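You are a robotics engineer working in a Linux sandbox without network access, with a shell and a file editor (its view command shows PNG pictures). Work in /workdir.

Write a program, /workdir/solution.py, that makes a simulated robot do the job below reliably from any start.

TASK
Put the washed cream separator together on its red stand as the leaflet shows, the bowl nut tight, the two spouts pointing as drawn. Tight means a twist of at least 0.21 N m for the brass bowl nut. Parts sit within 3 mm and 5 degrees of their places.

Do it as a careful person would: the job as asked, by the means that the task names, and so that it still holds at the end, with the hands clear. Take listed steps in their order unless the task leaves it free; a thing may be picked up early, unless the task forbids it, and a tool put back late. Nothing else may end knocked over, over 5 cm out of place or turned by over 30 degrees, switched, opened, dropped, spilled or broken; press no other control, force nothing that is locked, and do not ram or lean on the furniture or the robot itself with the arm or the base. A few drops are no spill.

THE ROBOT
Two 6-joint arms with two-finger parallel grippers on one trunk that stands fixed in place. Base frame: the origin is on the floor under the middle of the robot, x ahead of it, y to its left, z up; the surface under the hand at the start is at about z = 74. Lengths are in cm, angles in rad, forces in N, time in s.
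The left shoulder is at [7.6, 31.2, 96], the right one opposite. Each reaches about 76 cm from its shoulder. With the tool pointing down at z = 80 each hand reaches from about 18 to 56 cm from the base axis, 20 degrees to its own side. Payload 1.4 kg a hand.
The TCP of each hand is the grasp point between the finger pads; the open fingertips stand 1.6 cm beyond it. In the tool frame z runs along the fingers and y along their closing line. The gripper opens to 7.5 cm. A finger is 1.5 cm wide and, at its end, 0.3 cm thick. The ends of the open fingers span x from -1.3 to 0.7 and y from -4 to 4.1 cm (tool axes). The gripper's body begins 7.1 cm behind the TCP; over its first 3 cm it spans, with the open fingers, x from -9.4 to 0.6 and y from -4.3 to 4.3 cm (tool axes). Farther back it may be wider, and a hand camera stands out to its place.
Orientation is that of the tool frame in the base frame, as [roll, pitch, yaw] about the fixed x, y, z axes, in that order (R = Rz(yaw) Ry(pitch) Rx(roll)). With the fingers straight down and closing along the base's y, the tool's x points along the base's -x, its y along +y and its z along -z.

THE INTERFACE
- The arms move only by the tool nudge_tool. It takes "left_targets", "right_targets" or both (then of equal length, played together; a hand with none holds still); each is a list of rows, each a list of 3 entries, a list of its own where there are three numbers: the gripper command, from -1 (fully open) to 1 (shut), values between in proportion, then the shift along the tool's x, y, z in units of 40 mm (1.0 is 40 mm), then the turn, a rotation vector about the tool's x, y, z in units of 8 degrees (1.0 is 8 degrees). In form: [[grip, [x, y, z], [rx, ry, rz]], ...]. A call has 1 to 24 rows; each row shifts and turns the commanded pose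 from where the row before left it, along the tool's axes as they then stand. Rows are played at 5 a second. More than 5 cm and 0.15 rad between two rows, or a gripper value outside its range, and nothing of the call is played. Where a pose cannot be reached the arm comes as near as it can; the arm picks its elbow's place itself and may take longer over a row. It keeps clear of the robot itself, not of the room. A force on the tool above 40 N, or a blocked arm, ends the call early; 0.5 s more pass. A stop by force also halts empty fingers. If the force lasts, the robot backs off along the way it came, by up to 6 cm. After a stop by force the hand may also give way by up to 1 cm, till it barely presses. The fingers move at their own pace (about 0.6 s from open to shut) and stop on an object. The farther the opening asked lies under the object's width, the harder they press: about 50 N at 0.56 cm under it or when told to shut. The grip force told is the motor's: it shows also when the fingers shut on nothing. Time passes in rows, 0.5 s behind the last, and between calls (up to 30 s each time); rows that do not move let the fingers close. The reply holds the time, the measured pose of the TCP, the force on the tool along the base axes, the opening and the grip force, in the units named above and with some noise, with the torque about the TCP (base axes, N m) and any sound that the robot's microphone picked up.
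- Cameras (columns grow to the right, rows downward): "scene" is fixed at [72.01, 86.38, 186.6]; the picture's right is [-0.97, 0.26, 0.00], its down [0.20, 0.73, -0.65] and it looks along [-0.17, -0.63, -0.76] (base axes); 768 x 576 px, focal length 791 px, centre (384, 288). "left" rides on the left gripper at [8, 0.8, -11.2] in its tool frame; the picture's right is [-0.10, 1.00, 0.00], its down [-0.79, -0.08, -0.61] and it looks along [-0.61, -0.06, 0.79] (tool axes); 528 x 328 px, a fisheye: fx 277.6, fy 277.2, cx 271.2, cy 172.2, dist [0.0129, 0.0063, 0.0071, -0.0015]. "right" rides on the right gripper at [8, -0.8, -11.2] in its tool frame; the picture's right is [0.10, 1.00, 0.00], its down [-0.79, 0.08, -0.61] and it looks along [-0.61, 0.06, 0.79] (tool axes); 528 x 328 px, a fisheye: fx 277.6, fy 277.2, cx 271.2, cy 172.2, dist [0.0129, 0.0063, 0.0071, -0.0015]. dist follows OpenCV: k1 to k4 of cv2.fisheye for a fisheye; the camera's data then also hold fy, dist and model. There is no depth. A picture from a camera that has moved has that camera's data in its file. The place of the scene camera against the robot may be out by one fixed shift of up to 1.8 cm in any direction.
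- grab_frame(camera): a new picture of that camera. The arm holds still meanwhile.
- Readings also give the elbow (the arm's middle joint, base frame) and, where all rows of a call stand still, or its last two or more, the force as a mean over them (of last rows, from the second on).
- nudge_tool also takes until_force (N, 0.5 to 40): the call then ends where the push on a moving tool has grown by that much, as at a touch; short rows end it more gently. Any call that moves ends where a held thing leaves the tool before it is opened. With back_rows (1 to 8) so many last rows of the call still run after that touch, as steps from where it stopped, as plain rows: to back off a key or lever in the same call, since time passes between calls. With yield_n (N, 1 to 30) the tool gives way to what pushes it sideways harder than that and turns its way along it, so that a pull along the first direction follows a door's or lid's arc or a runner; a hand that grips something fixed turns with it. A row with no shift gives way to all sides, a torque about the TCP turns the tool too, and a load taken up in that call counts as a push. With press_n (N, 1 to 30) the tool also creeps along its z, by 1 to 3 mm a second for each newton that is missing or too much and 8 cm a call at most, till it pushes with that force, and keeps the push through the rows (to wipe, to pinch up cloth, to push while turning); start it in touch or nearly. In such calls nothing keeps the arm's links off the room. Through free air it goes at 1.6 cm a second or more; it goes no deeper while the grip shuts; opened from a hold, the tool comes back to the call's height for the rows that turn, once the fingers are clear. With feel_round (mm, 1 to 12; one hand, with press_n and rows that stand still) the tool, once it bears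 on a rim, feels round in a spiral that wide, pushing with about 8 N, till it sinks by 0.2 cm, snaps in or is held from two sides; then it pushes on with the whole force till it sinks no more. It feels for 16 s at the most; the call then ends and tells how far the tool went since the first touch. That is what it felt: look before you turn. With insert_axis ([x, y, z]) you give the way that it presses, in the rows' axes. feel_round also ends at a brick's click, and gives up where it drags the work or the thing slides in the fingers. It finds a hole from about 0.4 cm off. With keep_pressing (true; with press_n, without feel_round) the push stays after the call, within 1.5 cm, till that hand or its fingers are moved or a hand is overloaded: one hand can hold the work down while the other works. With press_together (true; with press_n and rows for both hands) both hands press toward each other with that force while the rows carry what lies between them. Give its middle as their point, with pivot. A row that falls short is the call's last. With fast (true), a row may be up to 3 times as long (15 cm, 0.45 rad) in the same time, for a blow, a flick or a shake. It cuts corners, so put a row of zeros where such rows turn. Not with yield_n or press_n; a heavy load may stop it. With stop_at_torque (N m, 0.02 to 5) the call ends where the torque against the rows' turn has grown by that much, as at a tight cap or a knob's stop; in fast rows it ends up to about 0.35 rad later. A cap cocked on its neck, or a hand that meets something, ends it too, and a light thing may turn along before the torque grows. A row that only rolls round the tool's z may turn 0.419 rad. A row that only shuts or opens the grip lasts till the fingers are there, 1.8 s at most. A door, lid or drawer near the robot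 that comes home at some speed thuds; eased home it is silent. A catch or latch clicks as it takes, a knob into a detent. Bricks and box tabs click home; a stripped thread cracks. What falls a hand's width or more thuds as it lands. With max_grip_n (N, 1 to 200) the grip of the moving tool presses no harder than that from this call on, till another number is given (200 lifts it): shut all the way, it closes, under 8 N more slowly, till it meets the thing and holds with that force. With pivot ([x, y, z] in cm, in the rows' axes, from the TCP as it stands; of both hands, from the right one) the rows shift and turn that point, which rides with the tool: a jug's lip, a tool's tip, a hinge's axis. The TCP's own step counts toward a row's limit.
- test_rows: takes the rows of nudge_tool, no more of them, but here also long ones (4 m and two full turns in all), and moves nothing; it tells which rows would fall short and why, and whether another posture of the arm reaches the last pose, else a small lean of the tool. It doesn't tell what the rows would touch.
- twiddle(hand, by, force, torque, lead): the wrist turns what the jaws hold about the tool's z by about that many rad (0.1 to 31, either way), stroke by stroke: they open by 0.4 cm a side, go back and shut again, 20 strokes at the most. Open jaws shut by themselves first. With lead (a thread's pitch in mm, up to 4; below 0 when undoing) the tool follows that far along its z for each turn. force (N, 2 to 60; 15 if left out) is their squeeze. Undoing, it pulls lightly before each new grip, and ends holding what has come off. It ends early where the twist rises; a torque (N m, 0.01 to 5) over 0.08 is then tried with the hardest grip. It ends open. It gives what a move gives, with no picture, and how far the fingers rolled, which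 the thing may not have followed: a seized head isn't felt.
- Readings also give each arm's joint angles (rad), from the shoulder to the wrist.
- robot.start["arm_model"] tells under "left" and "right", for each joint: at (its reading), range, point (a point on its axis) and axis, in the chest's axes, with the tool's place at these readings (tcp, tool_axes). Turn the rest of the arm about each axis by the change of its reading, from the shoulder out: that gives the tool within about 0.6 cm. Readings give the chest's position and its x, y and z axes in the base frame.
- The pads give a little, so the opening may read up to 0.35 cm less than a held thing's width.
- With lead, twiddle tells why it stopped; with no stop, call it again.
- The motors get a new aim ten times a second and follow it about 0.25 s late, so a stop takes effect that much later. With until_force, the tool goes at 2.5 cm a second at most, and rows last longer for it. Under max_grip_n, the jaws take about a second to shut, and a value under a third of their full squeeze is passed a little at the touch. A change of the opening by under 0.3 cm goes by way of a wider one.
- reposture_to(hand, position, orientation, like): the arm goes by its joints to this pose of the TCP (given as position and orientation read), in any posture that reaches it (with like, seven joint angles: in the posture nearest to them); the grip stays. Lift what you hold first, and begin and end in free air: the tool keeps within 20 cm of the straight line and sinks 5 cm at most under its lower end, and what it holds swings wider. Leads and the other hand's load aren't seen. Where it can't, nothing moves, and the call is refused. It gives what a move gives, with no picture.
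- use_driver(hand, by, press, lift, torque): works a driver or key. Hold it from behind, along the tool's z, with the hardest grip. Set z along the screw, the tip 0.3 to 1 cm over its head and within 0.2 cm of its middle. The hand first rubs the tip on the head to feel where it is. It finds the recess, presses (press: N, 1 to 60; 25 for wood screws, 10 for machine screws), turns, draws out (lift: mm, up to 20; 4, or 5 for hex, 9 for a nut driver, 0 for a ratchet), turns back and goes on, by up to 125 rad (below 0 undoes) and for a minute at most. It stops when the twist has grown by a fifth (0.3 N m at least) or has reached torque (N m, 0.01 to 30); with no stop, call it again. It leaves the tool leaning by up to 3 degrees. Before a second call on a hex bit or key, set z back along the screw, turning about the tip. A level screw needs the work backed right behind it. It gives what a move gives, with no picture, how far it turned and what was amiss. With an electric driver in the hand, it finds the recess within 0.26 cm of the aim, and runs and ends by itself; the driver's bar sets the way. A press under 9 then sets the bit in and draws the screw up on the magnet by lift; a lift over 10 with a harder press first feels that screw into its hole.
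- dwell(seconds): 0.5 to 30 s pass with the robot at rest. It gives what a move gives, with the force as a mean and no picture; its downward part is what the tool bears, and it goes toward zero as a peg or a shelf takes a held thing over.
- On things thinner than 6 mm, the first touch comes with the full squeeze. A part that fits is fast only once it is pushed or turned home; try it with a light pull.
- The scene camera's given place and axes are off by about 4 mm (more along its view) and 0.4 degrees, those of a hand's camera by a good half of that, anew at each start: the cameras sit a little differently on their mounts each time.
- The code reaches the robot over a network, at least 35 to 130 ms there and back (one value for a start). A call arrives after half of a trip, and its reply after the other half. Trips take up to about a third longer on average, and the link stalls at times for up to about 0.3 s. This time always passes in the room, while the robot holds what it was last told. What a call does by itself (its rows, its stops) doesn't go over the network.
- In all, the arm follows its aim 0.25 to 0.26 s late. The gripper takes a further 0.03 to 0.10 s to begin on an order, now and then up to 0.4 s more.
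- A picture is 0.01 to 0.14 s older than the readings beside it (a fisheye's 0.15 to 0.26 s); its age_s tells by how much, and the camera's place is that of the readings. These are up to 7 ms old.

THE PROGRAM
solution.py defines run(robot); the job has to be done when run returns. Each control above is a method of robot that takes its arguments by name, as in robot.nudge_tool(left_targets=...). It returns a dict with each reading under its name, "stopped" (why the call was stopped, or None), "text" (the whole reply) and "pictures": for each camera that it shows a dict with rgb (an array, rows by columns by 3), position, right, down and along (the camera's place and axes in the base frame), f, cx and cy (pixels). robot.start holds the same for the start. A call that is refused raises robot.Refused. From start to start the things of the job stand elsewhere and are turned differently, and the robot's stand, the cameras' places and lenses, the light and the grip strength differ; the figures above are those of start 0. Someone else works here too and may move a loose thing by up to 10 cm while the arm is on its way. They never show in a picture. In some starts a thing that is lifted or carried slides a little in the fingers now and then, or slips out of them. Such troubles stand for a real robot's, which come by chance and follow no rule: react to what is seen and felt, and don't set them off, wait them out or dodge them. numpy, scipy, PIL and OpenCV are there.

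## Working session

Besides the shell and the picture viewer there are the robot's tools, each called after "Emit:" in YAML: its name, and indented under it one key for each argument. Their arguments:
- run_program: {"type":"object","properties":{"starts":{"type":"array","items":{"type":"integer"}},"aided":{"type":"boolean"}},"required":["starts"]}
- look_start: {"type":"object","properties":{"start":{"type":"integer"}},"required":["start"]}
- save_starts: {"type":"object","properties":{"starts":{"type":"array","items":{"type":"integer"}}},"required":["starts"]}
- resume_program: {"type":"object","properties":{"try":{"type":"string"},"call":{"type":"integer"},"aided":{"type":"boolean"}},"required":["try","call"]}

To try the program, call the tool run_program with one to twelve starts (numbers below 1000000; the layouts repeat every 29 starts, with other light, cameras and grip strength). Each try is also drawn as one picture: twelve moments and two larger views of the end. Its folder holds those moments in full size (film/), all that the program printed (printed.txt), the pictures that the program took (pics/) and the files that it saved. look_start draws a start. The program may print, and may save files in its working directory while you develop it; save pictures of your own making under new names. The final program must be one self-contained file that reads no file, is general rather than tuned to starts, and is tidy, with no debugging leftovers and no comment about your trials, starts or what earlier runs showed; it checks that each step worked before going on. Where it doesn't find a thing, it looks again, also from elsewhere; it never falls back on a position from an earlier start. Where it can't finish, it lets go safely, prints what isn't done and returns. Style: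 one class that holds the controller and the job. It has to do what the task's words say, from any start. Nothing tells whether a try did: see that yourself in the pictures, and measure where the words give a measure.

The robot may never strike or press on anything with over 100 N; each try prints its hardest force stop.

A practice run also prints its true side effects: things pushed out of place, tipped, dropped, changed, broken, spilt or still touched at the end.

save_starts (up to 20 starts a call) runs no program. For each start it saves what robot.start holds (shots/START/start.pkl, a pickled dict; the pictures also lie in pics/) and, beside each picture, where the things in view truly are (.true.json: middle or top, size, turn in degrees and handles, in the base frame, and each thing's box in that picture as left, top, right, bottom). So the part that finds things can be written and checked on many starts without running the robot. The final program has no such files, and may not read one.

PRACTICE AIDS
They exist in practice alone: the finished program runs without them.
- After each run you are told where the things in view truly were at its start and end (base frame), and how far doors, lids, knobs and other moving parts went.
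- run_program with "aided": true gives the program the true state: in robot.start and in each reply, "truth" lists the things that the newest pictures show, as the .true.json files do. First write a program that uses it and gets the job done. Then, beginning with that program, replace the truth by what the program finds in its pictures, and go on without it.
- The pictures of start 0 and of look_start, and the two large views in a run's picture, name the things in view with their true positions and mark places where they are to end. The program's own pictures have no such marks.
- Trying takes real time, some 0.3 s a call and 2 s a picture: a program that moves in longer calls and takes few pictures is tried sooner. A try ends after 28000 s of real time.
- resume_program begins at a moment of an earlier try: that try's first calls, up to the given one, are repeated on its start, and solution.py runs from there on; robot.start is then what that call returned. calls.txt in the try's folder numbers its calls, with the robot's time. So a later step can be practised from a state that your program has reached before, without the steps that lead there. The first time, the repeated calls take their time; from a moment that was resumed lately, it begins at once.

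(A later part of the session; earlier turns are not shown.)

```bash
cd /workdir; cat src/e_plan.py src/f_motion.py
```

```text
    # ------------------------------------------------------------ planning

    def gaps(self, points, but=None, table=True):
        """How far points are from the things, their rests and the table."""
        x, y, z = points.reshape(-1, 3).T.copy()
        gaps = z - (TABLE if table else 0)
        standing = [thing for thing in self.standing() if thing is not but]
        for shape, place in [(thing.shape, self.place(thing)) for thing in standing] + self.all_rests():
            near = np.flatnonzero((np.abs(y - place[1]) < shape.radius + 7) & (z < place[2] + shape.height + 7))
            radii = np.hypot(x[near] - place[0], y[near] - place[1])
            gaps[near] = np.minimum(gaps[near], gap_to(shape, radii, z[near] - place[2]))
        gaps = gaps.reshape(points.shape[:-1])
        for thing in standing:
            if thing.kind in PIPES:
                axis, radius = PIPES[thing.kind]
                gaps = np.minimum(gaps, gap_to_spheres(points, transform(self.thing_pose(thing), axis), radius + 0.4))
        return gaps

    def risk(self, hand, tools, opening, carrying=False, alone=False):
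        """How close each pose comes to the arm's limits or to an obstacle: 0 is well clear, 1 just passable."""
        joints, spare = self.joints(hand, tools, rounds=4)
        margin = np.minimum(joints - JOINT_LOW, JOINT_HIGH - joints).min(-1)
        risk = np.max([closeness(margin, 0.05, 0.3), closeness(joints[..., 2], LEAST_BEND + 0.1, 0.8),
                       closeness(spare, 0.8, 3)], 0)
        reachable = risk < 2
        tools, arm, other = tools[reachable], self.arms[hand], OTHER[hand]
        centres, radii, is_finger = arm_spheres(hand, tools, opening)
        least, ample = np.where(is_finger, 0.03, 0.5), np.where(is_finger, 0.4, 2.0)
        if carrying is not False:
            least, ample = least + 0.4, ample + 2.5
        if carrying:
            load = transform(tools @ self.hold(hand), outer_points(arm.held.kind))
            centres = np.concatenate([centres, load], -2)
            radii, least, ample = (np.pad(v, (0, load.shape[-2]), constant_values=fill)
                                   for v, fill in ((radii, 0.2), (least, 0.4), (ample, 3)))
        outside = norm(np.maximum(np.maximum(PLATFORM[0] - centres, centres - PLATFORM[1]), 0))
        own_root = (level_gap(centres, arm_base(hand)) - radii)[..., radii < ARM_RADIUS]
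        terms = [closeness(self.gaps(centres) - radii, least, ample).max(-1, initial=0),
                 closeness(outside - radii, 0, 2).max(-1, initial=0), closeness(own_root, 8.5, 12).max(-1, initial=0),
                 risk[reachable]]
        if not alone:
            terms.append(crowding(centres, radii, arm_spheres(other, self.tool(other), self.width(other))))
        risk[reachable] = np.max(terms, 0)
        return risk

    def target(self, step, spot=None):
        """Where a step's part is to go: onto its carrier, or for the time being onto a spot of the table."""
        stand = self.named("stand")[0]
        target = Record(**vars(step), step=step, spot=spot, carrier=(self.named(step.onto) or [stand])[0],
                        yaw=None if step.turn is None else stand.yaw + step.turn)
        if spot is not None:
            target.seat, target.drop = spot[2] - TABLE, max(0.1, step.drop)
            target.gates = (max(RESTS[step.kind].height if step.kind in RESTS else 0, target.seat + 1),)
            target.carrier, target.yaw, target.snug = None, None, False
        target.heights = TABLE + np.array([target.seat + target.drop, target.gates[0] + 2])
        return target

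    def centre(self, target):
        return self.place(target.carrier) if target.carrier else target.spot

    def station_cost(self, hand, centre, heights, turns, grips, opening):
        """What it costs to have a part at these heights over centre, for each of its turns and each grip."""
        places = np.array([(*centre[:2], height) for height in heights])
        tools = pose(places[:, None, None], spin(turns[:, None] * UP)[:, None]) @ grips
        risk = self.risk(hand, tools, opening, alone=True).max(0)
        askew = wrap(bearing_of(tools[0]) - azimuth(centre - arm_base(hand)))
        blind = behind_convex(PLATFORM_FACES, transform(tools[-1], HAND_CAMERA).reshape(-1, 3), places[0])
        return penalty(risk) + 0.08 * askew ** 2 + 1.5 * blind.reshape(risk.shape)

    def plan(self, thing, target):
        """The best hand and grip with which to take a thing to a target, and which way the hand then points."""
        place, best = self.place(thing), Record(cost=np.inf)
        turn = 0.0 if target.yaw is None else target.yaw - thing.yaw
        left_to_turn = np.abs(wrap(BEARINGS - BEARINGS[:, None]))[..., None] * (target.yaw is not None)
        for short in (0.0, 1.0, 2.0, 3.0):
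            for hand, way in product(HANDS, GRIPS[thing.kind]):
                dislike = 0.5 * short + way.dislike * (0.3 if way.wall and not target.carrier else 1)
                if short > way.wall / 1.8 or dislike > best.cost or level_gap(place, arm_base(hand)) > 82:
                    continue
                grips = grip_poses(way)
                rise = max(lift_for(thing), thing.shape.height - way.floor + 1)
                taking = self.station_cost(hand, place, place[2] + np.array([0, rise]), BEARINGS,
                                           grip_poses(way, short), way.opening)
                putting = self.station_cost(hand, self.centre(target), target.heights, BEARINGS + turn, grips,
                                            way.opening)
                for failure in self.failures:
                    if (failure.thing.kind, failure.hand) == (thing.kind, hand):
                        taking += 0.4 * (np.abs(wrap(BEARINGS - failure.bearing)) < 15 * DEG)[:, None]
                tilts = np.resize(TILTS, len(grips))
                costs = (taking[:, None] + putting + 0.4 * (tilts - 30 * DEG) ** 2 + 1.5 * (tilts > way.steepest)
                         + dislike + 0.5 * (left_to_turn > 0.01) + 0.6 * left_to_turn)
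                bearing, _, index = np.unravel_index(costs.argmin(), costs.shape)
                if costs.min() < best.cost:
                    best = Record(cost=costs.min(), hand=hand, thing=thing, way=way, bearing=BEARINGS[bearing],
                                  short=short, approach=grip_poses(way, short)[index], grip=grips[index])
            if best.cost < 2:
                break
        return best

    def free_spots(self, thing):
        """Spots of bare table with room for this thing and the fingers, the handiest first."""
        self.note_bare_table(self.look("scene"))
        bare = np.pad(self.bare_table.reshape(SPOT_GRID).astype(np.uint8), 1)
        room = cv2.distanceTransform(bare, cv2.DIST_L2, 0)[1:-1, 1:-1].ravel() - thing.shape.radius
        span = np.hypot(*outer_points(thing.kind)[:, :2].T).max()
        clearance = np.min([self.gaps(SPOTS + height * UP, thing, table=False) for height in (1, 4)], 0) - span
        reach = np.array([np.abs(level_gap(SPOTS, arm_base(hand)) - 42) for hand in HANDS])
        costs = reach.min(0) + 0.2 * reach.max(0) - 2 * np.minimum(clearance, 6)
        spots = []
        for index in np.argsort(costs):
            if room[index] > 1 and clearance[index] > 1.5 and all(level_gap(SPOTS[index], s) > 8 for s in spots):
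                spots.append(SPOTS[index])
        return spots[:10]

    def plan_relay(self, thing, step, later, spots):
        """The best of these spots to take a thing to first; later is the scene when its turn comes."""
        best = Record(cost=np.inf)
        for spot in spots:
            twin, target = later.imagined(), self.target(step, spot)
            twin.assume(twin.same(thing), target)
            onward = twin.plan(twin.same(thing), twin.target(step)).cost
            if onward < AWKWARD:
                plan = self.plan(thing, target)
                if plan.cost + onward < best.cost:
                    best = Record(cost=plan.cost + onward, plan=plan, target=target)
        return best

    def plan_drag(self, thing):
        """The best way to set the shut fingertips on a low part's top and draw it toward an arm.

        Only fingers that lie nearly flat take the part along; the hand is rolled to keep its camera off the table.
        """
        place, others, best = self.place(thing), self.imagined(), Record(risk=np.inf)
        others.forget(others.same(thing))
        askews, tilts, rolls = np.mgrid[-30:31:5, 64:70, -45:46:90].reshape(3, -1) * DEG
        for hand in HANDS:
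            bearing = azimuth(place - arm_base(hand))
            pull, axes = -3 * heading(bearing), tool_axes(bearing + askews, tilts) @ spin(rolls[:, None] * UP)
            tools = pose(thing.shape.height * UP + 0.2 * pull, axes) @ pose(-FINGERTIP)
            risks = others.risk(hand, pose(place + [0 * UP, 3 * UP, 0.8 * pull])[:, None] @ tools, 0, alone=True).max(0)
            if risks.min() < best.risk and others.gaps(place + pull + UP, table=False) > thing.shape.radius:
                best = Record(risk=risks.min(), thing=thing, hand=hand, tool=tools[risks.argmin()], pull=pull)
        return best

    def best_yaw(self, hand, target):
        """The yaw at which the part, as it lies in the fingers, is best put down, and what that costs."""
        arm = self.arms[hand]
        offsets = np.arange(-180, 180, 5) * DEG
        costs = self.station_cost(hand, self.centre(target), target.heights, offsets + (target.yaw or 0),
                                  inverse(self.hold(hand))[None], arm.way.opening)[:, 0]
        wishes = (target.yaw is not None) * (0.8 * (np.abs(offsets) > 0.01) + 0.6 * np.abs(offsets))
        best = np.argmin(costs + wishes)
        return offsets[best] + (target.yaw or 0), costs[best]

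    def plan_turning(self, base):
        """The best way for one hand to steady the bowl by its flange while the other turns the nut in strokes."""
        best, way, turns = Record(cost=np.inf), GRIPS["nut"][0], spin(BEARINGS[:, None] * UP)[:, None]
        grips = grip_poses(way)[2::2]
        for short, hand in product((0.0, 0.7, 1.4, 2.1), HANDS):
            if best.cost < 3 + short and hand == HANDS[0]:
                break
            holds = pose(self.place(base), turns) @ grip_poses(FLANGE_GRIP, short)[-2:]
            holding = self.risk(OTHER[hand], np.array([holds, holds @ pose(-5 * UP)]), 7.5, alone=True).max(0)
            tools = pose(np.r_[self.place(base)[:2], TABLE + NUT_HOME], turns) @ grips
            turning = self.risk(hand, np.array([tools, raised(tools, 3)]), way.opening, alone=True).max(0)
            centres, radii, _ = arm_spheres(hand, tools[turning < 1.2], way.opening)
            for hold, risk in zip(holds[holding < 1.5], holding[holding < 1.5]):
                if penalty(risk) + 1.5 * short > best.cost:
                    continue
                risks = turning.copy()
                near = crowding(centres, radii, arm_spheres(OTHER[hand], hold, 7.5))
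                risks[turning < 1.2] = np.maximum(turning[turning < 1.2], near)
                for steps in range(2, 13):
                    worst = np.max([np.roll(risks, k, 0) for k in range(steps + 1)], 0)
                    costs = penalty(risk) + 1.5 * short + 2 * penalty(worst) + 12 / steps
                    start, index = np.unravel_index(costs.argmin(), costs.shape)
                    if costs.min() < best.cost:
                        best = Record(cost=costs.min(), hand=hand, hold=pose(-self.place(base)) @ hold,
                                      grip=grips[index], start=BEARINGS[start], stroke=BEARINGS[steps])
        return best

    def route(self, hand, start, goal):
        """The legs of the safest short way between two poses, and its highest risk."""
        base, top = arm_base(hand), max(start[2, 3], goal[2, 3])

        def drawn_in(end, height, back):
            out = (end[:3, 3] - base) * [1, 1, 0]
            back = np.clip(norm(out) - 30, 0, back)
            return pose((height - end[2, 3]) * UP - back * unit(out)) @ end

        def leg(first, last, swung=False):
            key = first.round(4).tobytes(), last.round(4).tobytes(), swung
            if key not in known:
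                poses = sweep(hand, first, last) if swung else line(first, last)
                known[key] = Record(poses=poses, length=leg_length(poses), risks=None)
            return known[key]

        known, routes = {}, []
        for rise, back, manner in product((0, 3, 6, 10, 15), (0, 5, 12, 25, 99), ("slant", "upright", "low")):
            first, last = (drawn_in(end, rise + (min(top, max(end[2, 3], 98)) if manner == "low" else top), back)
                           for end in (start, goal))
            over_start, over_goal = (drawn_in(end, top + rise if manner == "upright" else end[2, 3], 0)
                                     for end in (start, goal))
            middle = leg(first, last, back == 99)
            legs = [leg(start, over_start), leg(over_start, first), middle, leg(last, over_goal), leg(over_goal, goal)]
            routes.append([part for part in legs if part.length > 0.01] or [middle])
        best = Record(cost=np.inf)
        for legs in sorted(routes, key=lambda legs: sum(part.length for part in legs)):
            cost = 0.05 * sum(part.length for part in legs)
            for part in sorted(legs, key=lambda part: (part.risks is None, part.length)):
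                if part.risks is None and cost < best.cost:
                    part.risks = self.risk_under_way(hand, part.poses[::int(np.clip(36 / (part.length + 0.1), 1, 4))])
                cost += np.inf if part.risks is None else part.length * penalty(part.risks).mean()
            if cost < best.cost:
                best = Record(cost=cost, legs=[part.poses for part in legs],
                              risk=max(part.risks.max() for part in legs))
        ends = np.minimum(self.risk_under_way(hand, np.array([start, goal])), (np.inf, 1.8)).max()
        if best.risk > max(0.7, min(ends, 1) + 0.02):
            best = self.ease(hand, np.concatenate(best.legs))
        best.clear = best.risk < max(1.2, ends + 0.15)
        return best

    def risk_under_way(self, hand, tools):
        return self.risk(hand, tools, self.width(hand), carrying=self.arms[hand].held and True)

    def ease(self, hand, poses):
        """Bends a way here and there, in the arm's joints, where that makes it safer."""
        def rate(joints):
            risks = self.risk_under_way(hand, arm_chain(hand, joints)[0])
            lengths = norm(np.diff(joints, axis=-2) * JOINT_LEVERS)
            return lengths * (0.05 + penalty(np.maximum(risks[..., 1:], risks[..., :-1]))), risks

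        joints, dice, best = joints_for(hand, poses)[0], np.random.default_rng(len(poses)), Record(cost=np.inf)
        for count in range(60):
            marks = np.r_[0, np.cumsum(norm(np.diff(joints, axis=0) * JOINT_LEVERS))]
            even = np.linspace(0, marks[-1], int(marks[-1] / 2) + 5)
            joints = vector(*(np.interp(even, marks, angles) for angles in joints.T))
            costs, risks = rate(joints)
            if costs.sum() < best.cost:
                best = Record(cost=costs.sum(), legs=[arm_chain(hand, joints)[0]], risk=risks.max())
            if best.risk < max(0.6 + 0.01 * count, risks[0] + 0.01, risks[-1] + 0.01):
                break
            middle = dice.choice(len(costs), p=costs / costs.sum())
            piece = joints[max(middle - dice.integers(3, 25), 0):middle + dice.integers(4, 25)]
            bump = np.sin(np.linspace(0, np.pi, len(piece)))[:, None]
            bends = bump * dice.normal(size=(6, 1, 6)) * dice.uniform(0.02, 0.25) * len(piece) / JOINT_LEVERS
            trials = np.array([piece, np.linspace(piece[0], piece[-1], len(piece)), *(piece + bends), *(piece - bends)])
            piece[:] = trials[rate(trials)[0].sum(1).argmin()]
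        return best

    # ------------------------------------------------------------ moving

    def play(self, hand, rows, **guards):
        """Plays rows; True if all of them ran."""
        arm = self.arms[hand]
        for first in range(0, len(rows), 24):
            try:
                self.readings = self.robot.nudge_tool(**{hand + "_targets": rows[first:first + 24]}, **guards)
            except self.robot.Refused as refusal:
                raise Unfinished(f"a move was refused ({refusal})") from refusal
            short = any(words in self.readings["text"] for words in ("out of reach", "would meet"))
            if self.readings["stopped"] or short:
                arm.aim, arm.lead = self.reading(hand), np.zeros(6)
                if arm.held and "left the tool" in self.readings["text"]:
                    arm.emptied = True
                    raise Mishap(f"the {arm.held.kind} has slipped out of the fingers")
                return False
        return True

    def move(self, hand, *legs, pace=3.0, rest=1, lead="none", **guards):
        """Takes the tool along these legs at pace cm a row; a single pose is reached in a straight line.

        The soft arm trails its command. lead says how far the command is to stay ahead of it:
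        "none", "same" as in the last move, or "now" for as far as it is at present.
        """
        arm = self.arms[hand]
        start, rows = self.tool(hand, arm.aim), []
        if lead != "same":
            arm.lead = step_between(self.tool(hand), start) * (lead == "now")
        for leg in legs:
            path = line(start, stepped(leg, arm.lead)) if leg.ndim == 2 else stepped(leg, arm.lead)
            steps = step_between(path[:-1], path[1:])
            offsets = joints_for(hand, path)[0] - self.joints(hand, path)[0]
            # The arm's error follows a change of posture slowly, so such a change gets more rows.
            effort = np.max([np.abs(np.diff(offsets, axis=0)).max(1) / 0.016,
                             norm(steps[:, :3]) / pace,
                             norm(steps[:, 3:]) / 0.12 + 1e-4], 0)
            effort = np.r_[0, np.cumsum(effort)]
            marks = np.interp(np.linspace(0, effort[-1], int(effort[-1] + 2))[1:], effort, np.arange(len(path)))
            index = np.minimum(marks.astype(int), len(steps) - 1)
            poses = stepped(path[index], (marks - index)[:, None] * steps[index])
            joints = self.joints(hand, poses)[0]
            for aim in arm_chain(hand, joints + np.maximum(LEAST_BEND - joints[:, 2:3], 0) * BEND)[0]:
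                row = step_between(np.eye(4), inverse(arm.aim) @ aim)
                parts = int(max(norm(row[:3]) / 4.8, norm(row[3:]) / 0.145)) + 1
                for aim in stepped(arm.aim, np.linspace(0, 1, parts + 1)[1:, None] * step_between(arm.aim, aim)):
                    row = step_between(np.eye(4), inverse(arm.aim) @ aim)
                    rows.append([arm.grip, (row[:3] / 4).tolist(), (row[3:] / (8 * DEG)).tolist()])
                    arm.aim = aim
            start = path[-1]
        return self.play(hand, rows + [[arm.grip, [0, 0, 0], [0, 0, 0]]] * rest, **guards)

    def miss(self, hand, goal):
        return step_between(self.tool(hand), goal)

    def settle(self, hand, goal, tolerance=0.07, rounds=4):
        """Corrects the tool's pose until it is this close to the goal, unless that makes it worse."""
        before = np.full(6, 9.0)
        for _ in range(rounds):
            miss = self.miss(hand, goal) * [1, 1, 0.5, 4, 4, 2]
            if not tolerance < norm(miss) < 1.5 * norm(before) + 0.3:
                return
            stuck = level_gap(miss, before) < 0.3 * norm(before[:2]) and norm(miss[:2]) < 0.3
            self.move(hand, pose(stuck * miss[:3] * [1, 1, 0]) @ goal, pace=0.5, lead="now")
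            before = miss

    def push(self, hand, shift, **guards):
        """Shifts the command by a little, wherever the tool is."""
        arm = self.arms[hand]
        row = [arm.grip, (shift @ arm.aim[:3, :3] / 12).tolist(), [0, 0, 0]]
        arm.aim = pose(shift) @ arm.aim
        self.play(hand, [row] * 3, **guards)

    def travel(self, hand, goal, rest=2):
        """Takes the tool round all known obstacles to the goal."""
        for _ in range(3):
            route = self.route(hand, self.tool(hand, self.arms[hand].aim), goal)
            if not route.clear:
                raise Mishap(f"there is no clear way for the {hand} arm")
            if self.move(hand, *route.legs, pace=1.8 if route.risk > 0.7 else 3.0, rest=rest):
                return
            if self.readings["stopped"]:
                break
        raise Mishap(f"the {hand} arm stopped on its way")

    def open_to(self, hand, width):
        self.arms[hand].grip = float(np.clip(1 - width / 3.75, -1, 1))
        self.play(hand, [[self.arms[hand].grip, [0, 0, 0], [0, 0, 0]]])

    def shut(self, hand, force):
        self.arms[hand].grip = 1.0
        self.play(hand, [[1.0, [0, 0, 0], [0, 0, 0]]] * 2, max_grip_n=force)

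    def around(self, hand, swing, reach, height, tilt):
        """A tool pose in the arm's own plane; swing counts outward from straight ahead."""
        place = arm_base(hand) * [1, 1, 0] + reach * heading(swing * SIDE[hand]) + height * UP
        return pose(place, tool_axes(swing * SIDE[hand], tilt))

    def park(self, hand):
        goal = self.around(hand, 65 * DEG, 26, 100, 8 * DEG)
        if norm(self.miss(hand, goal)[:3]) > 4:
            self.arms[hand].grip = -1.0
            self.travel(hand, goal)
```

```bash
cd /workdir; cat src/c_filter.py
```

```text
# ---------------------------------------------------------------- the parts and how they go together

def grip(width, opening, floor, band, force, wall=0.0, slant=0.0, steepest=np.pi / 2, dislike=0.0):
    """A way to hold a part: across its middle, or by its wall at the given radius.

    The fingertips end floor above the part's foot, and the pads bear band above them.
    Tilted by more than steepest, the hand's camera sees too little of the part.
    """
    return Record(width=width, opening=opening, floor=floor, band=band, force=force, wall=wall, slant=slant,
                  steepest=steepest, dislike=dislike)


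DISC_GRIPS = (grip(5.35, 7, -.6, .7, 12), grip(5.3, 7, .05, .15, 8, dislike=3))
GRIPS = {
    "base": (grip(1.2, 4, 2.2, 1.4, 200), grip(1.2, 4, 5.6, 1.4, 200)),
    "ring": (grip(6.5, 7.5, .05, .3, 12, steepest=46 * DEG),),
    "holder": (grip(1.78, 4.5, 2.1, 1.1, 20),),
    "silver disc": DISC_GRIPS,
    "brass disc": DISC_GRIPS,
    "hood": (grip(6.4, 7.5, .8, 1, 25), grip(3.38, 5.5, 5.2, .45, 25, dislike=0.3)),
    "nut": (grip(2.86, 4.4, .42, .6, 20),),
    "white spout": (grip(.32, 1.5, 5.1, .9, 200, wall=5.64), grip(.32, 4, 5.55, .6, 200, wall=5.64, dislike=6)),
    "yellow spout": (grip(.32, 2, 1.9, 1.2, 200, wall=5.64), grip(.32, 4, 2.95, .6, 200, wall=5.64, dislike=6)),
    "chamber": (grip(.32, 2, 1.7, 1.1, 200, wall=5.64), grip(.32, 4, 2.55, .6, 200, wall=5.64, dislike=6)),
    "float": (grip(5.2, 6.6, .85, .65, 15),),
    "tank": (grip(.25, 2.2, 6.2, 1.3, 200, wall=8.25, slant=10.5 * DEG),),
    "plug": (grip(2.16, 4, 7.7, 1, 25, steepest=46 * DEG),),
}
FLANGE_GRIP = grip(6.9, 7.5, .05, .6, 200)
FINGERTIP = np.array([0.5, 0.0, 1.6])
NUT_HOME, NUT_PITCH, NUT_TWIST, NUT_GRIP = 15.1, 0.15, 0.42, 54


def fitting(kind, onto, gates, seat, drop=0.0, turn=None, snug=False, rise=0.3):
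    """One step of the leaflet. Heights are those of the part's foot over the table.

    At each gate the part begins to pass something; it is let go drop above its seat.
    turn is the direction of its pipe, counted from that of the stand's label.
    A snug part has to be worked into its seat. Seated, it seems to stand too high by rise at the most.
    """
    return Record(kind=kind, onto=onto, gates=gates, seat=seat, drop=drop, turn=turn, snug=snug, rise=rise)


LEAFLET = (
    fitting("base", "stand", (8.8,), 7.8),
    fitting("ring", "base", (16.6, 9.0), 8.6, snug=True),
    fitting("holder", "base", (16.6, 14.8), 9.0, rise=0.36),
    *(fitting("silver disc", "base", (16.6, 14.8, 11.9), 9.0 + 0.385 * n, drop=0.5, rise=0.75) for n in range(1, 7)),
    fitting("brass disc", "base", (16.6, 14.8), 11.7, drop=0.5, rise=0.75),
    fitting("hood", "base", (16.6, 11.8), 9.1),
    fitting("nut", "base", (16.6,), 16.0),
    fitting("white spout", "stand", (16.6, 7.6), 7.0, drop=0.1, turn=-90 * DEG),
    fitting("yellow spout", "white spout", (16.6, 13.6), 13.0, drop=0.1, turn=90 * DEG),
    fitting("chamber", "yellow spout", (17.0,), 16.4, drop=0.1),
    fitting("float", "chamber", (20.0, 18.1), 17.4, drop=0.1),
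    fitting("tank", "chamber", (20.0,), 19.4, drop=0.1),
    fitting("plug", "tank", (27.9, 22.3), 20.4, drop=0.1),
)
NEEDED = Counter(["stand"] + [step.kind for step in LEAFLET])
INNER_PARTS = ("holder", "silver disc", "brass disc")
STACKED_PARTS = ("white spout", "yellow spout", "chamber", "tank")
LARGE_PARTS = (*STACKED_PARTS, "base", "plug")
AWKWARD, IMPOSSIBLE = 3.0, 15.0
TILTS = np.r_[-24, -12, 0:45:5, 45:78:2.5] * DEG
BEARINGS = np.arange(36) * 10 * DEG
LOOKOUTS = (((0, 22, 24), (-35, 18, 30), (0, 3, 30), (40, 18, 30)), ((15, 30, 12), (-20, 25, 15), (55, 20, 20)))


def grip_poses(way, short=0.0):
    """The tool in a part's frame for each tilt (and side of a wall), stopping short of its middle by so much."""
    slope = np.tan(TILTS) + 1e-6
    behind = np.minimum(way.band * slope, 2.2)
    ahead = np.minimum(way.band / np.abs(slope), np.cos(TILTS) + (way.band - np.sin(TILTS)) * np.tan(42 * DEG - TILTS))
    tips = vector((behind - ahead) / 2 + 0.23 * slope * bool(way.wall), 0, np.maximum(-np.sin(TILTS), 0) - way.band)
    aside = np.sqrt(max(way.wall ** 2 - short ** 2, 0))
    return np.concatenate([pose([-short, side * aside, way.floor + way.band], spin([-side * way.slant, 0, 0]))
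                           @ pose(tips, tool_axes(0, TILTS)) @ pose(-FINGERTIP)
                           for side in ((-1, 1) if way.wall else (0,))])


def lift_for(thing):
    """How far a thing has to rise to come clear of what it lies on."""
    if thing.fitted:
        return thing.fitted.gates[0] + 2 - thing.fitted.seat
    return max(RESTS[thing.kind].height - LOOKS[thing.kind].foot + 1 if thing.kind in RESTS else 0, 2.5)


class Mishap(Exception):
    """A step went wrong and has to be tried again."""


class Unfinished(Exception):
    """The job cannot be finished."""


# ---------------------------------------------------------------- the robot and its job

# The filter's state: for each arm its joint errors, the tilt of its root, the error of its camera's
# mount, a slack that changes from place to place, and how far a held part has slid in its fingers;
# then the fixed camera's error; then the places of the things.
ARM_SPREAD = np.r_[[1.0 * DEG] * 3, [3 * DEG] * 3, 0, .003, .003, .012, .012, 0, [2.0] * 3, [.4 * DEG] * 3,
                   [.25] * 3, [.3 * DEG] * 3, [.08] * 3, [.13 * DEG] * 3, [0] * 6]
SHIFT, ROOT, MOUNT, SLACK, SLIDE = slice(12, 15), slice(15, 18), slice(18, 24), slice(24, 30), slice(30, 36)
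STATE = {"left": slice(0, 36), "right": slice(36, 72), "scene": slice(72, 78)}
SLIDE_SPREAD = np.array([0.2, 0.12, 0.2, 2 * DEG, 4 * DEG, 2 * DEG])
SCENE_SPREAD = np.r_[[1.0] * 3, [.45 * DEG] * 3]


class Assembler:
    """Finds the parts, moves the arms and puts the separator together."""

    def __init__(self, robot):
        self.robot = robot
        self.readings = robot.start
        self.state = np.zeros(STATE["scene"].stop)
        self.spread = np.diag(np.r_[ARM_SPREAD, ARM_SPREAD, SCENE_SPREAD] ** 2)
        self.things = []
        self.rests = []
        self.failures = []
        self.bare_table = np.zeros(len(SPOTS), bool)
        self.arms = {}
        for hand in HANDS:
            reading = self.reading(hand)
            mount = inverse(reading) @ picture_pose(robot.start["pictures"][hand])
            self.arms[hand] = Record(aim=reading, lead=np.zeros(6), grip=-1.0, mount=mount, looked_from=reading,
                                     held=None, grasp=None, way=None, hold_seen=False, emptied=False)
            # However the joints are off, the fingertips lie close to where they are read.
            nudged = self.tool(hand, errors=1e-4 * np.eye(len(ARM_SPREAD)))
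            slopes = np.zeros((3, len(self.state)))
            slopes[:, STATE[hand]] = step_between(reading, nudged)[:, :3].T / 1e-4
            doubt = slopes @ self.spread @ slopes.T + 0.7 ** 2 * np.eye(3)
            self.spread -= self.spread @ slopes.T @ np.linalg.solve(doubt, slopes @ self.spread)

    # ------------------------------------------------------------ where things are

    def reading(self, hand):
        axes = Rotation.from_euler("xyz", self.readings[hand + "_orientation"]).as_matrix()
        return pose(self.readings[hand + "_position"], axes)

    def width(self, hand):
        return self.readings[hand + "_width"]

    def tool(self, hand, reading=None, errors=None):
        """Where the tool truly is when it reads so."""
        reading = self.reading(hand) if reading is None else reading
        errors = self.state[STATE[hand]] if errors is None else errors
        joints = joints_for(hand, reading)[0]
        bent = arm_chain(hand, joints + joint_errors(hand, joints, errors))[0]
        root = pose(arm_base(hand), spin(errors[..., ROOT])) @ pose(-arm_base(hand))
        return stepped(root @ bent, errors[..., SLACK])

    def joints(self, hand, tool, rounds=12):
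        """The joint readings that truly bring the tool to this pose, and the spare reach."""
        errors = self.state[STATE[hand]]
        tool = pose(arm_base(hand), spin(-errors[ROOT])) @ pose(-arm_base(hand)) @ stepped(tool, -errors[SLACK])
        true, spare = joints_for(hand, tool)
        joints, shifted_spare = joints_for(hand, pose(-errors[SHIFT]) @ tool)
        joints = joints - errors[:6]
        for _ in range(rounds):
            joints[..., 2] = np.maximum(joints[..., 2], 0.2)
            joints += 0.7 * (true - joints - joint_errors(hand, joints, errors))
        return joints, np.minimum(spare, 2 * shifted_spare - spare)

    def camera_pose(self, view, errors=None):
        errors = self.state[STATE[view.camera]] if errors is None else errors
        if view.camera == "scene":
            return stepped(view.given, errors)
        mount = self.arms[view.camera].mount
        return self.tool(view.camera, view.given @ inverse(mount), errors) @ stepped(mount, errors[..., MOUNT])

    def named(self, kind):
        return [thing for thing in self.things if thing.kind == kind]

    def same(self, thing):
        """This record's own entry for a thing out of an imagined scene, or the other way round."""
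        return next(other for other in self.things if other.slot == thing.slot)

    def waiting(self, kind):
        """The things of this kind that are still to be fitted, the nearest first."""
        return sorted((thing for thing in self.named(kind) if not thing.fitted),
                      key=lambda thing: min(level_gap(self.place(thing), arm_base(hand)) for hand in HANDS))

    def holder(self, thing):
        return next((hand for hand in HANDS if self.arms[hand].held is thing), None)

    def standing(self):
        return [thing for thing in self.things if not self.holder(thing)]

    def place(self, thing):
        return self.state[thing.slot]

    def hold(self, hand, errors=None):
        """The pose of the held part in the tool's frame."""
        errors = self.state[STATE[hand]] if errors is None else errors
        return stepped(np.eye(4), errors[..., SLIDE]) @ self.arms[hand].grasp

    def thing_pose(self, thing):
        """The pose of a thing's foot; its x runs toward its label or pipe."""
        hand = self.holder(thing)
        return self.tool(hand) @ self.hold(hand) if hand else pose(self.place(thing), spin(thing.yaw * UP))

    def fade(self, hand, part, kept, spread):
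        """Keeps only this share of what is known about a part of an arm's state, and adds this doubt."""
        slot = np.arange(len(self.state))[STATE[hand]][part]
        self.state[slot] *= kept
        self.spread[slot] *= kept
        self.spread[:, slot] *= kept
        self.spread[slot, slot] += spread ** 2

    def add_thing(self, kind, place, spread):
        size = len(self.state)
        thing = Record(kind=kind, slot=slice(size, size + 3), shape=SHAPES[kind], yaw=0.0, yaw_doubt=np.pi,
                       votes=0, wobble=0.0, home=place, fitted=None, seated=None, guided=False, tries=0,
                       resting=kind in RESTS and place[2] > TABLE + 1)
        self.state, self.spread = np.pad(self.state, (0, 3)), np.pad(self.spread, (0, 3))
        self.things.append(thing)
        self.set_place(thing, place, spread)
        return thing

    def forget(self, thing):
        self.things = [other for other in self.things if other is not thing]

    def set_place(self, thing, place, spread, carrier=None):
        """Starts a thing's place anew; standing on a carrier, it shares the doubt about that one's place."""
        self.state[thing.slot] = place
        self.spread[thing.slot] = self.spread[carrier.slot] if carrier else 0
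        self.spread[:, thing.slot] = self.spread[:, carrier.slot] if carrier else 0
        self.spread[thing.slot, thing.slot] += np.diag(np.square(spread))

    def doubt(self, thing, aside, height=0.0):
        """Allows for a thing having been shifted by about so much."""
        self.spread[thing.slot, thing.slot] += np.diag([aside, aside, height]) ** 2

    def jostle(self, aside):
        """Allows for the stacked parts having shifted within their play."""
        for thing in self.things:
            if thing.fitted and thing.kind in STACKED_PARTS:
                self.doubt(thing, aside)
                thing.yaw_doubt = np.hypot(thing.yaw_doubt, aside / thing.shape.radius)

    def assume(self, thing, target):
        """Notes that a thing has left its place, and with a target that it now stands there."""
        if thing.resting:
            self.rests.append((RESTS[thing.kind], np.r_[self.place(thing)[:2], TABLE]))
        thing.resting, thing.seated, thing.guided = False, None, False
        thing.fitted = target.step if target and target.carrier else None
        if target:
            doubt = (0.07, 0.07, 0.15) if target.carrier else (0.5, 0.5, 0.15)
            self.set_place(thing, [*self.centre(target)[:2], TABLE + target.seat], doubt, target.carrier)

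    def imagined(self):
        """A copy of the scene as it is known, to try out later steps on."""
        twin = copy(self)
        twin.state, twin.spread, twin.rests = self.state.copy(), self.spread.copy(), list(self.rests)
        twin.things = [copy(thing) for thing in self.things]
        return twin

    def all_rests(self):
        """The shapes and places of the pegs and rails, whether their parts are still on them or not."""
        return self.rests + [(RESTS[t.kind], np.r_[self.place(t)[:2], TABLE]) for t in self.things if t.resting]

    # ------------------------------------------------------------ learning from pictures

    def behind_robot(self, view, points):
        """Which points are out of the picture, or behind the robot."""
        eye = view.pose[:3, 3]
        hidden = ~in_picture(view, project(view, points)) | behind_convex(PLATFORM_FACES, points, eye)
        lengths = norm(points - eye)[:, None]
        for hand, (tool, width) in view.hands.items():
            if hand == view.camera:
                to_tool = inverse(tool)
                hidden |= behind_gripper(width, transform(to_tool, points), transform(to_tool, eye)[0])
            else:
                centres, radii = view.spheres[hand]
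                along = (points - eye) / lengths @ (centres - eye).T
                aside = ((centres - eye) ** 2).sum(1) - along ** 2
                hidden |= ((aside < (radii + 0.3) ** 2) & (along > 0) & (along < lengths)).any(1)
        return hidden

    def hidden(self, view, points, but):
        """Which points are out of sight, not counting what this thing hides."""
        eye, hidden = view.pose[:3, 3], self.behind_robot(view, points)
        others = [other for other in self.things if other is not but]
        heights, radii = np.array([(other.shape.height, other.shape.radius) for other in others]).reshape(-1, 2).T
        frames = np.array([self.thing_pose(other) if self.holder(other) else pose(self.place(other))
                           for other in others]).reshape(-1, 4, 4)
        middles = frames[:, :3, 3] + frames[:, :3, 2] * heights[:, None] / 2 - eye
        near = dot(middles, middles) - (unit(points - eye) @ middles.T) ** 2 < radii ** 2 + heights ** 2 / 4
        for k in np.flatnonzero(near.any(0)):
            chosen, back = near[:, k] & ~hidden, inverse(frames[k])
            hidden[chosen] = behind_turned(others[k].shape, transform(back, points[chosen]), transform(back, eye)[0])
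        return hidden

    def tracer(self, view, thing):
        """A function that gives the visible outline of this thing at a pose."""
        def trace(frame):
            eye = transform(inverse(frame), view.pose[:3, 3])[0]
            points, directions = turned_outline(thing.shape, eye, 3 * norm(eye) / view.focal[0])
            points, directions = transform(frame, points), directions @ frame[:3, :3].T
            seen = ~self.hidden(view, points, thing) & ((points[:, 2] > TABLE + 4.2) | (thing.kind != "plug"))
            return points[seen], directions[seen]
        return trace

    def absorb(self, view, fit, slopes, spread):
        """Updates the filter from a fit whose guess depended on the state by slopes and had this covariance."""
        gain = self.spread @ slopes.T @ np.linalg.inv(spread)
        self.state = self.state + gain @ fit.step
        self.spread = self.spread - gain @ (spread - fit.covariance) @ gain.T
        self.locate(view)

    def locate(self, view):
        """Sets where the camera and the arms were when the picture was taken."""
        view.pose = self.camera_pose(view)
        view.hands = {hand: (self.tool(hand, reading), width) for hand, (reading, width) in view.readings.items()}
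        view.spheres = {hand: arm_spheres(hand, *view.hands[hand])[:2] for hand in HANDS}

    def camera_slopes(self, view, point):
        """How a body at this point seems to shift and turn in the view as the state changes."""
        errors = self.state[STATE[view.camera]]
        moves = step_between(view.pose, self.camera_pose(view, errors + 1e-4 * np.eye(len(errors)))) / 1e-4
        moves[:, :3] += cross(moves[:, 3:], point - view.pose[:3, 3])
        slopes = np.zeros((6, len(self.state)))
        slopes[:, STATE[view.camera]] = -moves.T
        return slopes

    def measure(self, view, thing):
        """Fits a thing's outline near where it is believed to be; None if too little shows or is known."""
        frame, hand = self.thing_pose(thing), self.holder(thing)
        slopes = self.camera_slopes(view, frame[:3, 3])
        if hand:
            errors = self.state[STATE[hand]] + 1e-4 * np.eye(len(ARM_SPREAD))
            nudged = self.tool(hand, errors=errors) @ self.hold(hand, errors)
            slopes[:, STATE[hand]] += step_between(frame, nudged).T / 1e-4
        else:
            slopes[:3, thing.slot] = np.eye(3)
        away = frame[:3, 3] - view.pose[:3, 3]
        depth = 0.01 * away @ away / view.focal[0] / np.sqrt(thing.shape.radius) + 0.002
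        noise = np.diag(np.r_[[0.015 + 0.2 * norm(away) / view.focal[0]] * 3,
                              [0.5 * DEG + thing.wobble] * 2, 0.5 * DEG] ** 2)
        noise[:3, :3] += np.outer(unit(away), unit(away)) * (4 * depth) ** 2
        if hand == view.camera and thing.shape.slender:  # it hardly shows how it swings toward the camera
            _, hinge, _, tcp = view.hands[hand][0][:3].T
            swing = 4 * DEG * np.r_[cross(hinge, frame[:3, 3] - tcp), hinge]
            noise += np.outer(swing, swing)
        spread = slopes @ self.spread @ slopes.T + noise
        across = cross(np.eye(3), unit(away))
        doubt = np.sqrt(np.linalg.eigvalsh(across @ spread[:3, :3] @ across.T)[-1])
        if doubt > 0.5 * thing.shape.radius + 0.3 and thing.kind != "stand" and hand != view.camera:
            return None
        fit = fit_outline(view, self.tracer(view, thing), frame, spread)
        if fit is None or fit.points < (1 + min(doubt, 2)) * (16 if thing.shape.slender else 30):
            return None
        fit.slopes, fit.prior, fit.good = slopes, spread, fit.score > 0.28 + 0.05 * min(doubt, 1) and fit.surprise < 25
        return fit

    def sight(self, view, thing):
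        """Looks for a thing where it is believed to be; True if it is there, None if out of sight."""
        fit = view.fits[thing.slot.start] = self.measure(view, thing)
        if fit and fit.good:
            self.absorb(view, fit, fit.slopes, fit.prior)
        return fit and bool(fit.good)

    def sight_mark(self, view, thing):
        """Measures which way a thing's label or pipe points; True if it shows."""
        frame, eye = self.thing_pose(thing), view.pose[:3, 3]

        def marks(frames):
            eyes = transform(inverse(frames), eye)[:, 0]
            mark = mark_outline(thing.kind, eyes)
            points, _, on, beside = transform(frames, mark)
            hidden = behind_turned(thing.shape, mark[0].reshape(-1, 3), np.repeat(eyes, mark.shape[2], 0))
            shown = ~(hidden | self.hidden(view, points.reshape(-1, 3), thing)).reshape(len(frames), -1)
            return points, mark[1] @ np.swapaxes(frames[:, :3, :3], 1, 2), on, beside, shown

        def trace(frame):
            points, directions, _, _, shown = marks(frame[None])
            return points[shown], directions[shown]

        turns = wrap(np.arange(240) * 1.5 * DEG)
        frames = frame @ pose(axes=spin(turns[:, None] * UP))
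        points, directions, on, beside, shown = marks(frames)
        pixels, normals, _ = outline_in(view, points.reshape(-1, 3), directions.reshape(-1, 3))
        colours = colour_map(view, "brass" if thing.kind == "yellow spout" else "white")
        merits = (edge_strength(view, pixels, normals).reshape(shown.shape)
                  + 0.6 * (sample(colours, project(view, on)) - sample(colours, project(view, beside))))
        merits = (merits * shown).mean(1)
        expected = np.abs(turns) < 3 * thing.yaw_doubt + 4 * DEG
        if shown[0].mean() > 0.7 and merits.max() > merits[expected].max() + 0.25:
            thing.votes = max(thing.votes - 1, 0)
            if thing.votes:
                return False
            thing.yaw_doubt, expected = np.pi, True
        best = np.argmax(merits * expected)
        spread = np.diag(np.r_[[0.04] * 3, 0.4 * DEG, 0.4 * DEG, 3 * DEG] ** 2)
        fit = merits[best] > 0.6 and fit_outline(view, trace, frames[best], spread)
        if not fit or fit.score < 0.35:
            return False
        turn, doubt = wrap(azimuth(fit.pose[:3, 0]) - azimuth(frame[:3, 0])), fit.covariance[5, 5] + (0.6 * DEG) ** 2
        gain = thing.yaw_doubt ** 2 / (thing.yaw_doubt ** 2 + doubt)
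        thing.yaw, thing.yaw_doubt = thing.yaw + gain * turn, min(thing.yaw_doubt, np.sqrt(doubt))
        thing.votes = min(thing.votes + 1, 3 if thing.kind in PIPES else 99)  # one view does not outvote several
        if self.holder(thing):
            self.arms[self.holder(thing)].grasp @= pose(axes=spin(gain * turn * UP))
        return True

    def sight_held(self, view):
        """Measures how the held part lies in the fingers, even if it has slid or swung; True if it is seen there."""
        hand, held = view.camera, self.arms[view.camera].held
        state, spread, best = self.state, self.spread, Record(merit=0, fit=None, state=self.state, spread=self.spread)
        way = self.arms[hand].way
        sinks = np.arange(0, min(2.1, held.shape.height - way.floor if way.floor > 0 else 0.1))
        guesses = [(0, 0, 0.5)] + [(sink, swing, 2) for swing in (0, -16, 16, -34, 34) for sink in sinks]
        for sink, swing, looseness in guesses:
            self.state, self.spread = state.copy(), spread.copy()
            self.state[STATE[hand]][SLIDE] += np.r_[-sink * self.tool(hand)[2, :3], 0, swing * DEG, 0]
            self.fade(hand, SLIDE, 1, looseness * SLIDE_SPREAD)
            fit = self.measure(view, held)
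            needed = 0.2 + 0.04 * (looseness + sink) + 0.002 * abs(swing)
            merit = (fit.score - needed) * np.sqrt(fit.points) if fit and fit.good else 0
            if merit > best.merit:
                best = Record(merit=merit, fit=fit, state=self.state, spread=self.spread)
            if merit and fit.score > 0.45 + 0.05 * looseness:
                break
        self.state, self.spread, view.fits[held.slot.start] = best.state, best.spread, best.fit
        if best.fit:
            self.absorb(view, best.fit, best.fit.slopes, best.fit.prior)
        return bool(best.fit)

    def find_fingers(self, view):
        """Learns from the fingers in the picture how the camera sits on its hand."""
        hand = view.camera
        tool = self.tool(hand)
        points, directions = finger_outline(self.width(hand))
        slopes = self.camera_slopes(view, tool[:3, 3])
        slopes[:, :STATE[hand].start + MOUNT.start] = slopes[:, STATE[hand].start + MOUNT.stop:] = 0
        spread = slopes @ self.spread @ slopes.T + np.diag(np.r_[[0.02] * 3, [0.3 * DEG] * 3] ** 2)
        fit = fit_outline(view, lambda frame: (transform(frame, points), directions @ frame[:3, :3].T), tool, spread)
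        if fit.score > 0.3:
            self.absorb(view, fit, slopes, spread)

    def take_view(self, camera, picture=None):
        """Takes a picture; an arm's slack is the less known the farther it has moved."""
        view = make_view(picture or self.robot.grab_frame(camera=camera)["pictures"][camera])
        view.camera = camera
        view.readings = {hand: (self.reading(hand), self.width(hand)) for hand in HANDS}
        if camera in HANDS:
            arm = self.arms[camera]
            moved = step_between(arm.looked_from, self.reading(camera))
            arm.looked_from = self.reading(camera)
            kept = np.exp(-norm(moved[:3]) / 25 - norm(moved[3:]) - 0.02)
            self.fade(camera, SLACK, kept, np.sqrt(1 - kept ** 2) * ARM_SPREAD[SLACK])
        self.locate(view)
        return view

    def examine(self, view, things):
        """Measures the places of these things, and again if that has shifted the camera far."""
        spread = self.spread
        for _ in range(3):
            self.spread = spread
            self.locate(view)
            before = view.pose
            for thing in sorted(things, key=lambda t: (t.kind != "stand", -t.shape.radius)):
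                if norm(self.thing_pose(thing)[:3, 3] - view.pose[:3, 3]) < view.focal[0] / 3.6:
                    view.found[thing.slot.start] = self.sight(view, thing)
            if norm(step_between(before, view.pose)[3:]) < 1.2 * DEG:
                break
        for thing in things:
            if seen(view, thing) and thing.kind in ("stand", *PIPES):
                self.sight_mark(view, thing)

    def look(self, camera, also=()):
        """Takes a picture and learns from it where arm, held part and the things in view are.

        The inner parts of the bowl look too much alike to serve as landmarks, unless they are asked for.
        """
        view = self.take_view(camera)
        held = self.arms[camera].held if camera in HANDS else None
        if held:
            view.found[held.slot.start] = self.sight_held(view)
        elif camera in HANDS and self.width(camera) > 7.3:
            self.find_fingers(view)
        self.examine(view, [thing for thing in self.things if thing is not held
                            and not (thing.fitted and thing.kind in INNER_PARTS and thing not in also)])
        if held and held.kind in PIPES and seen(view, held):
            self.sight_mark(view, held)
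        return view
```

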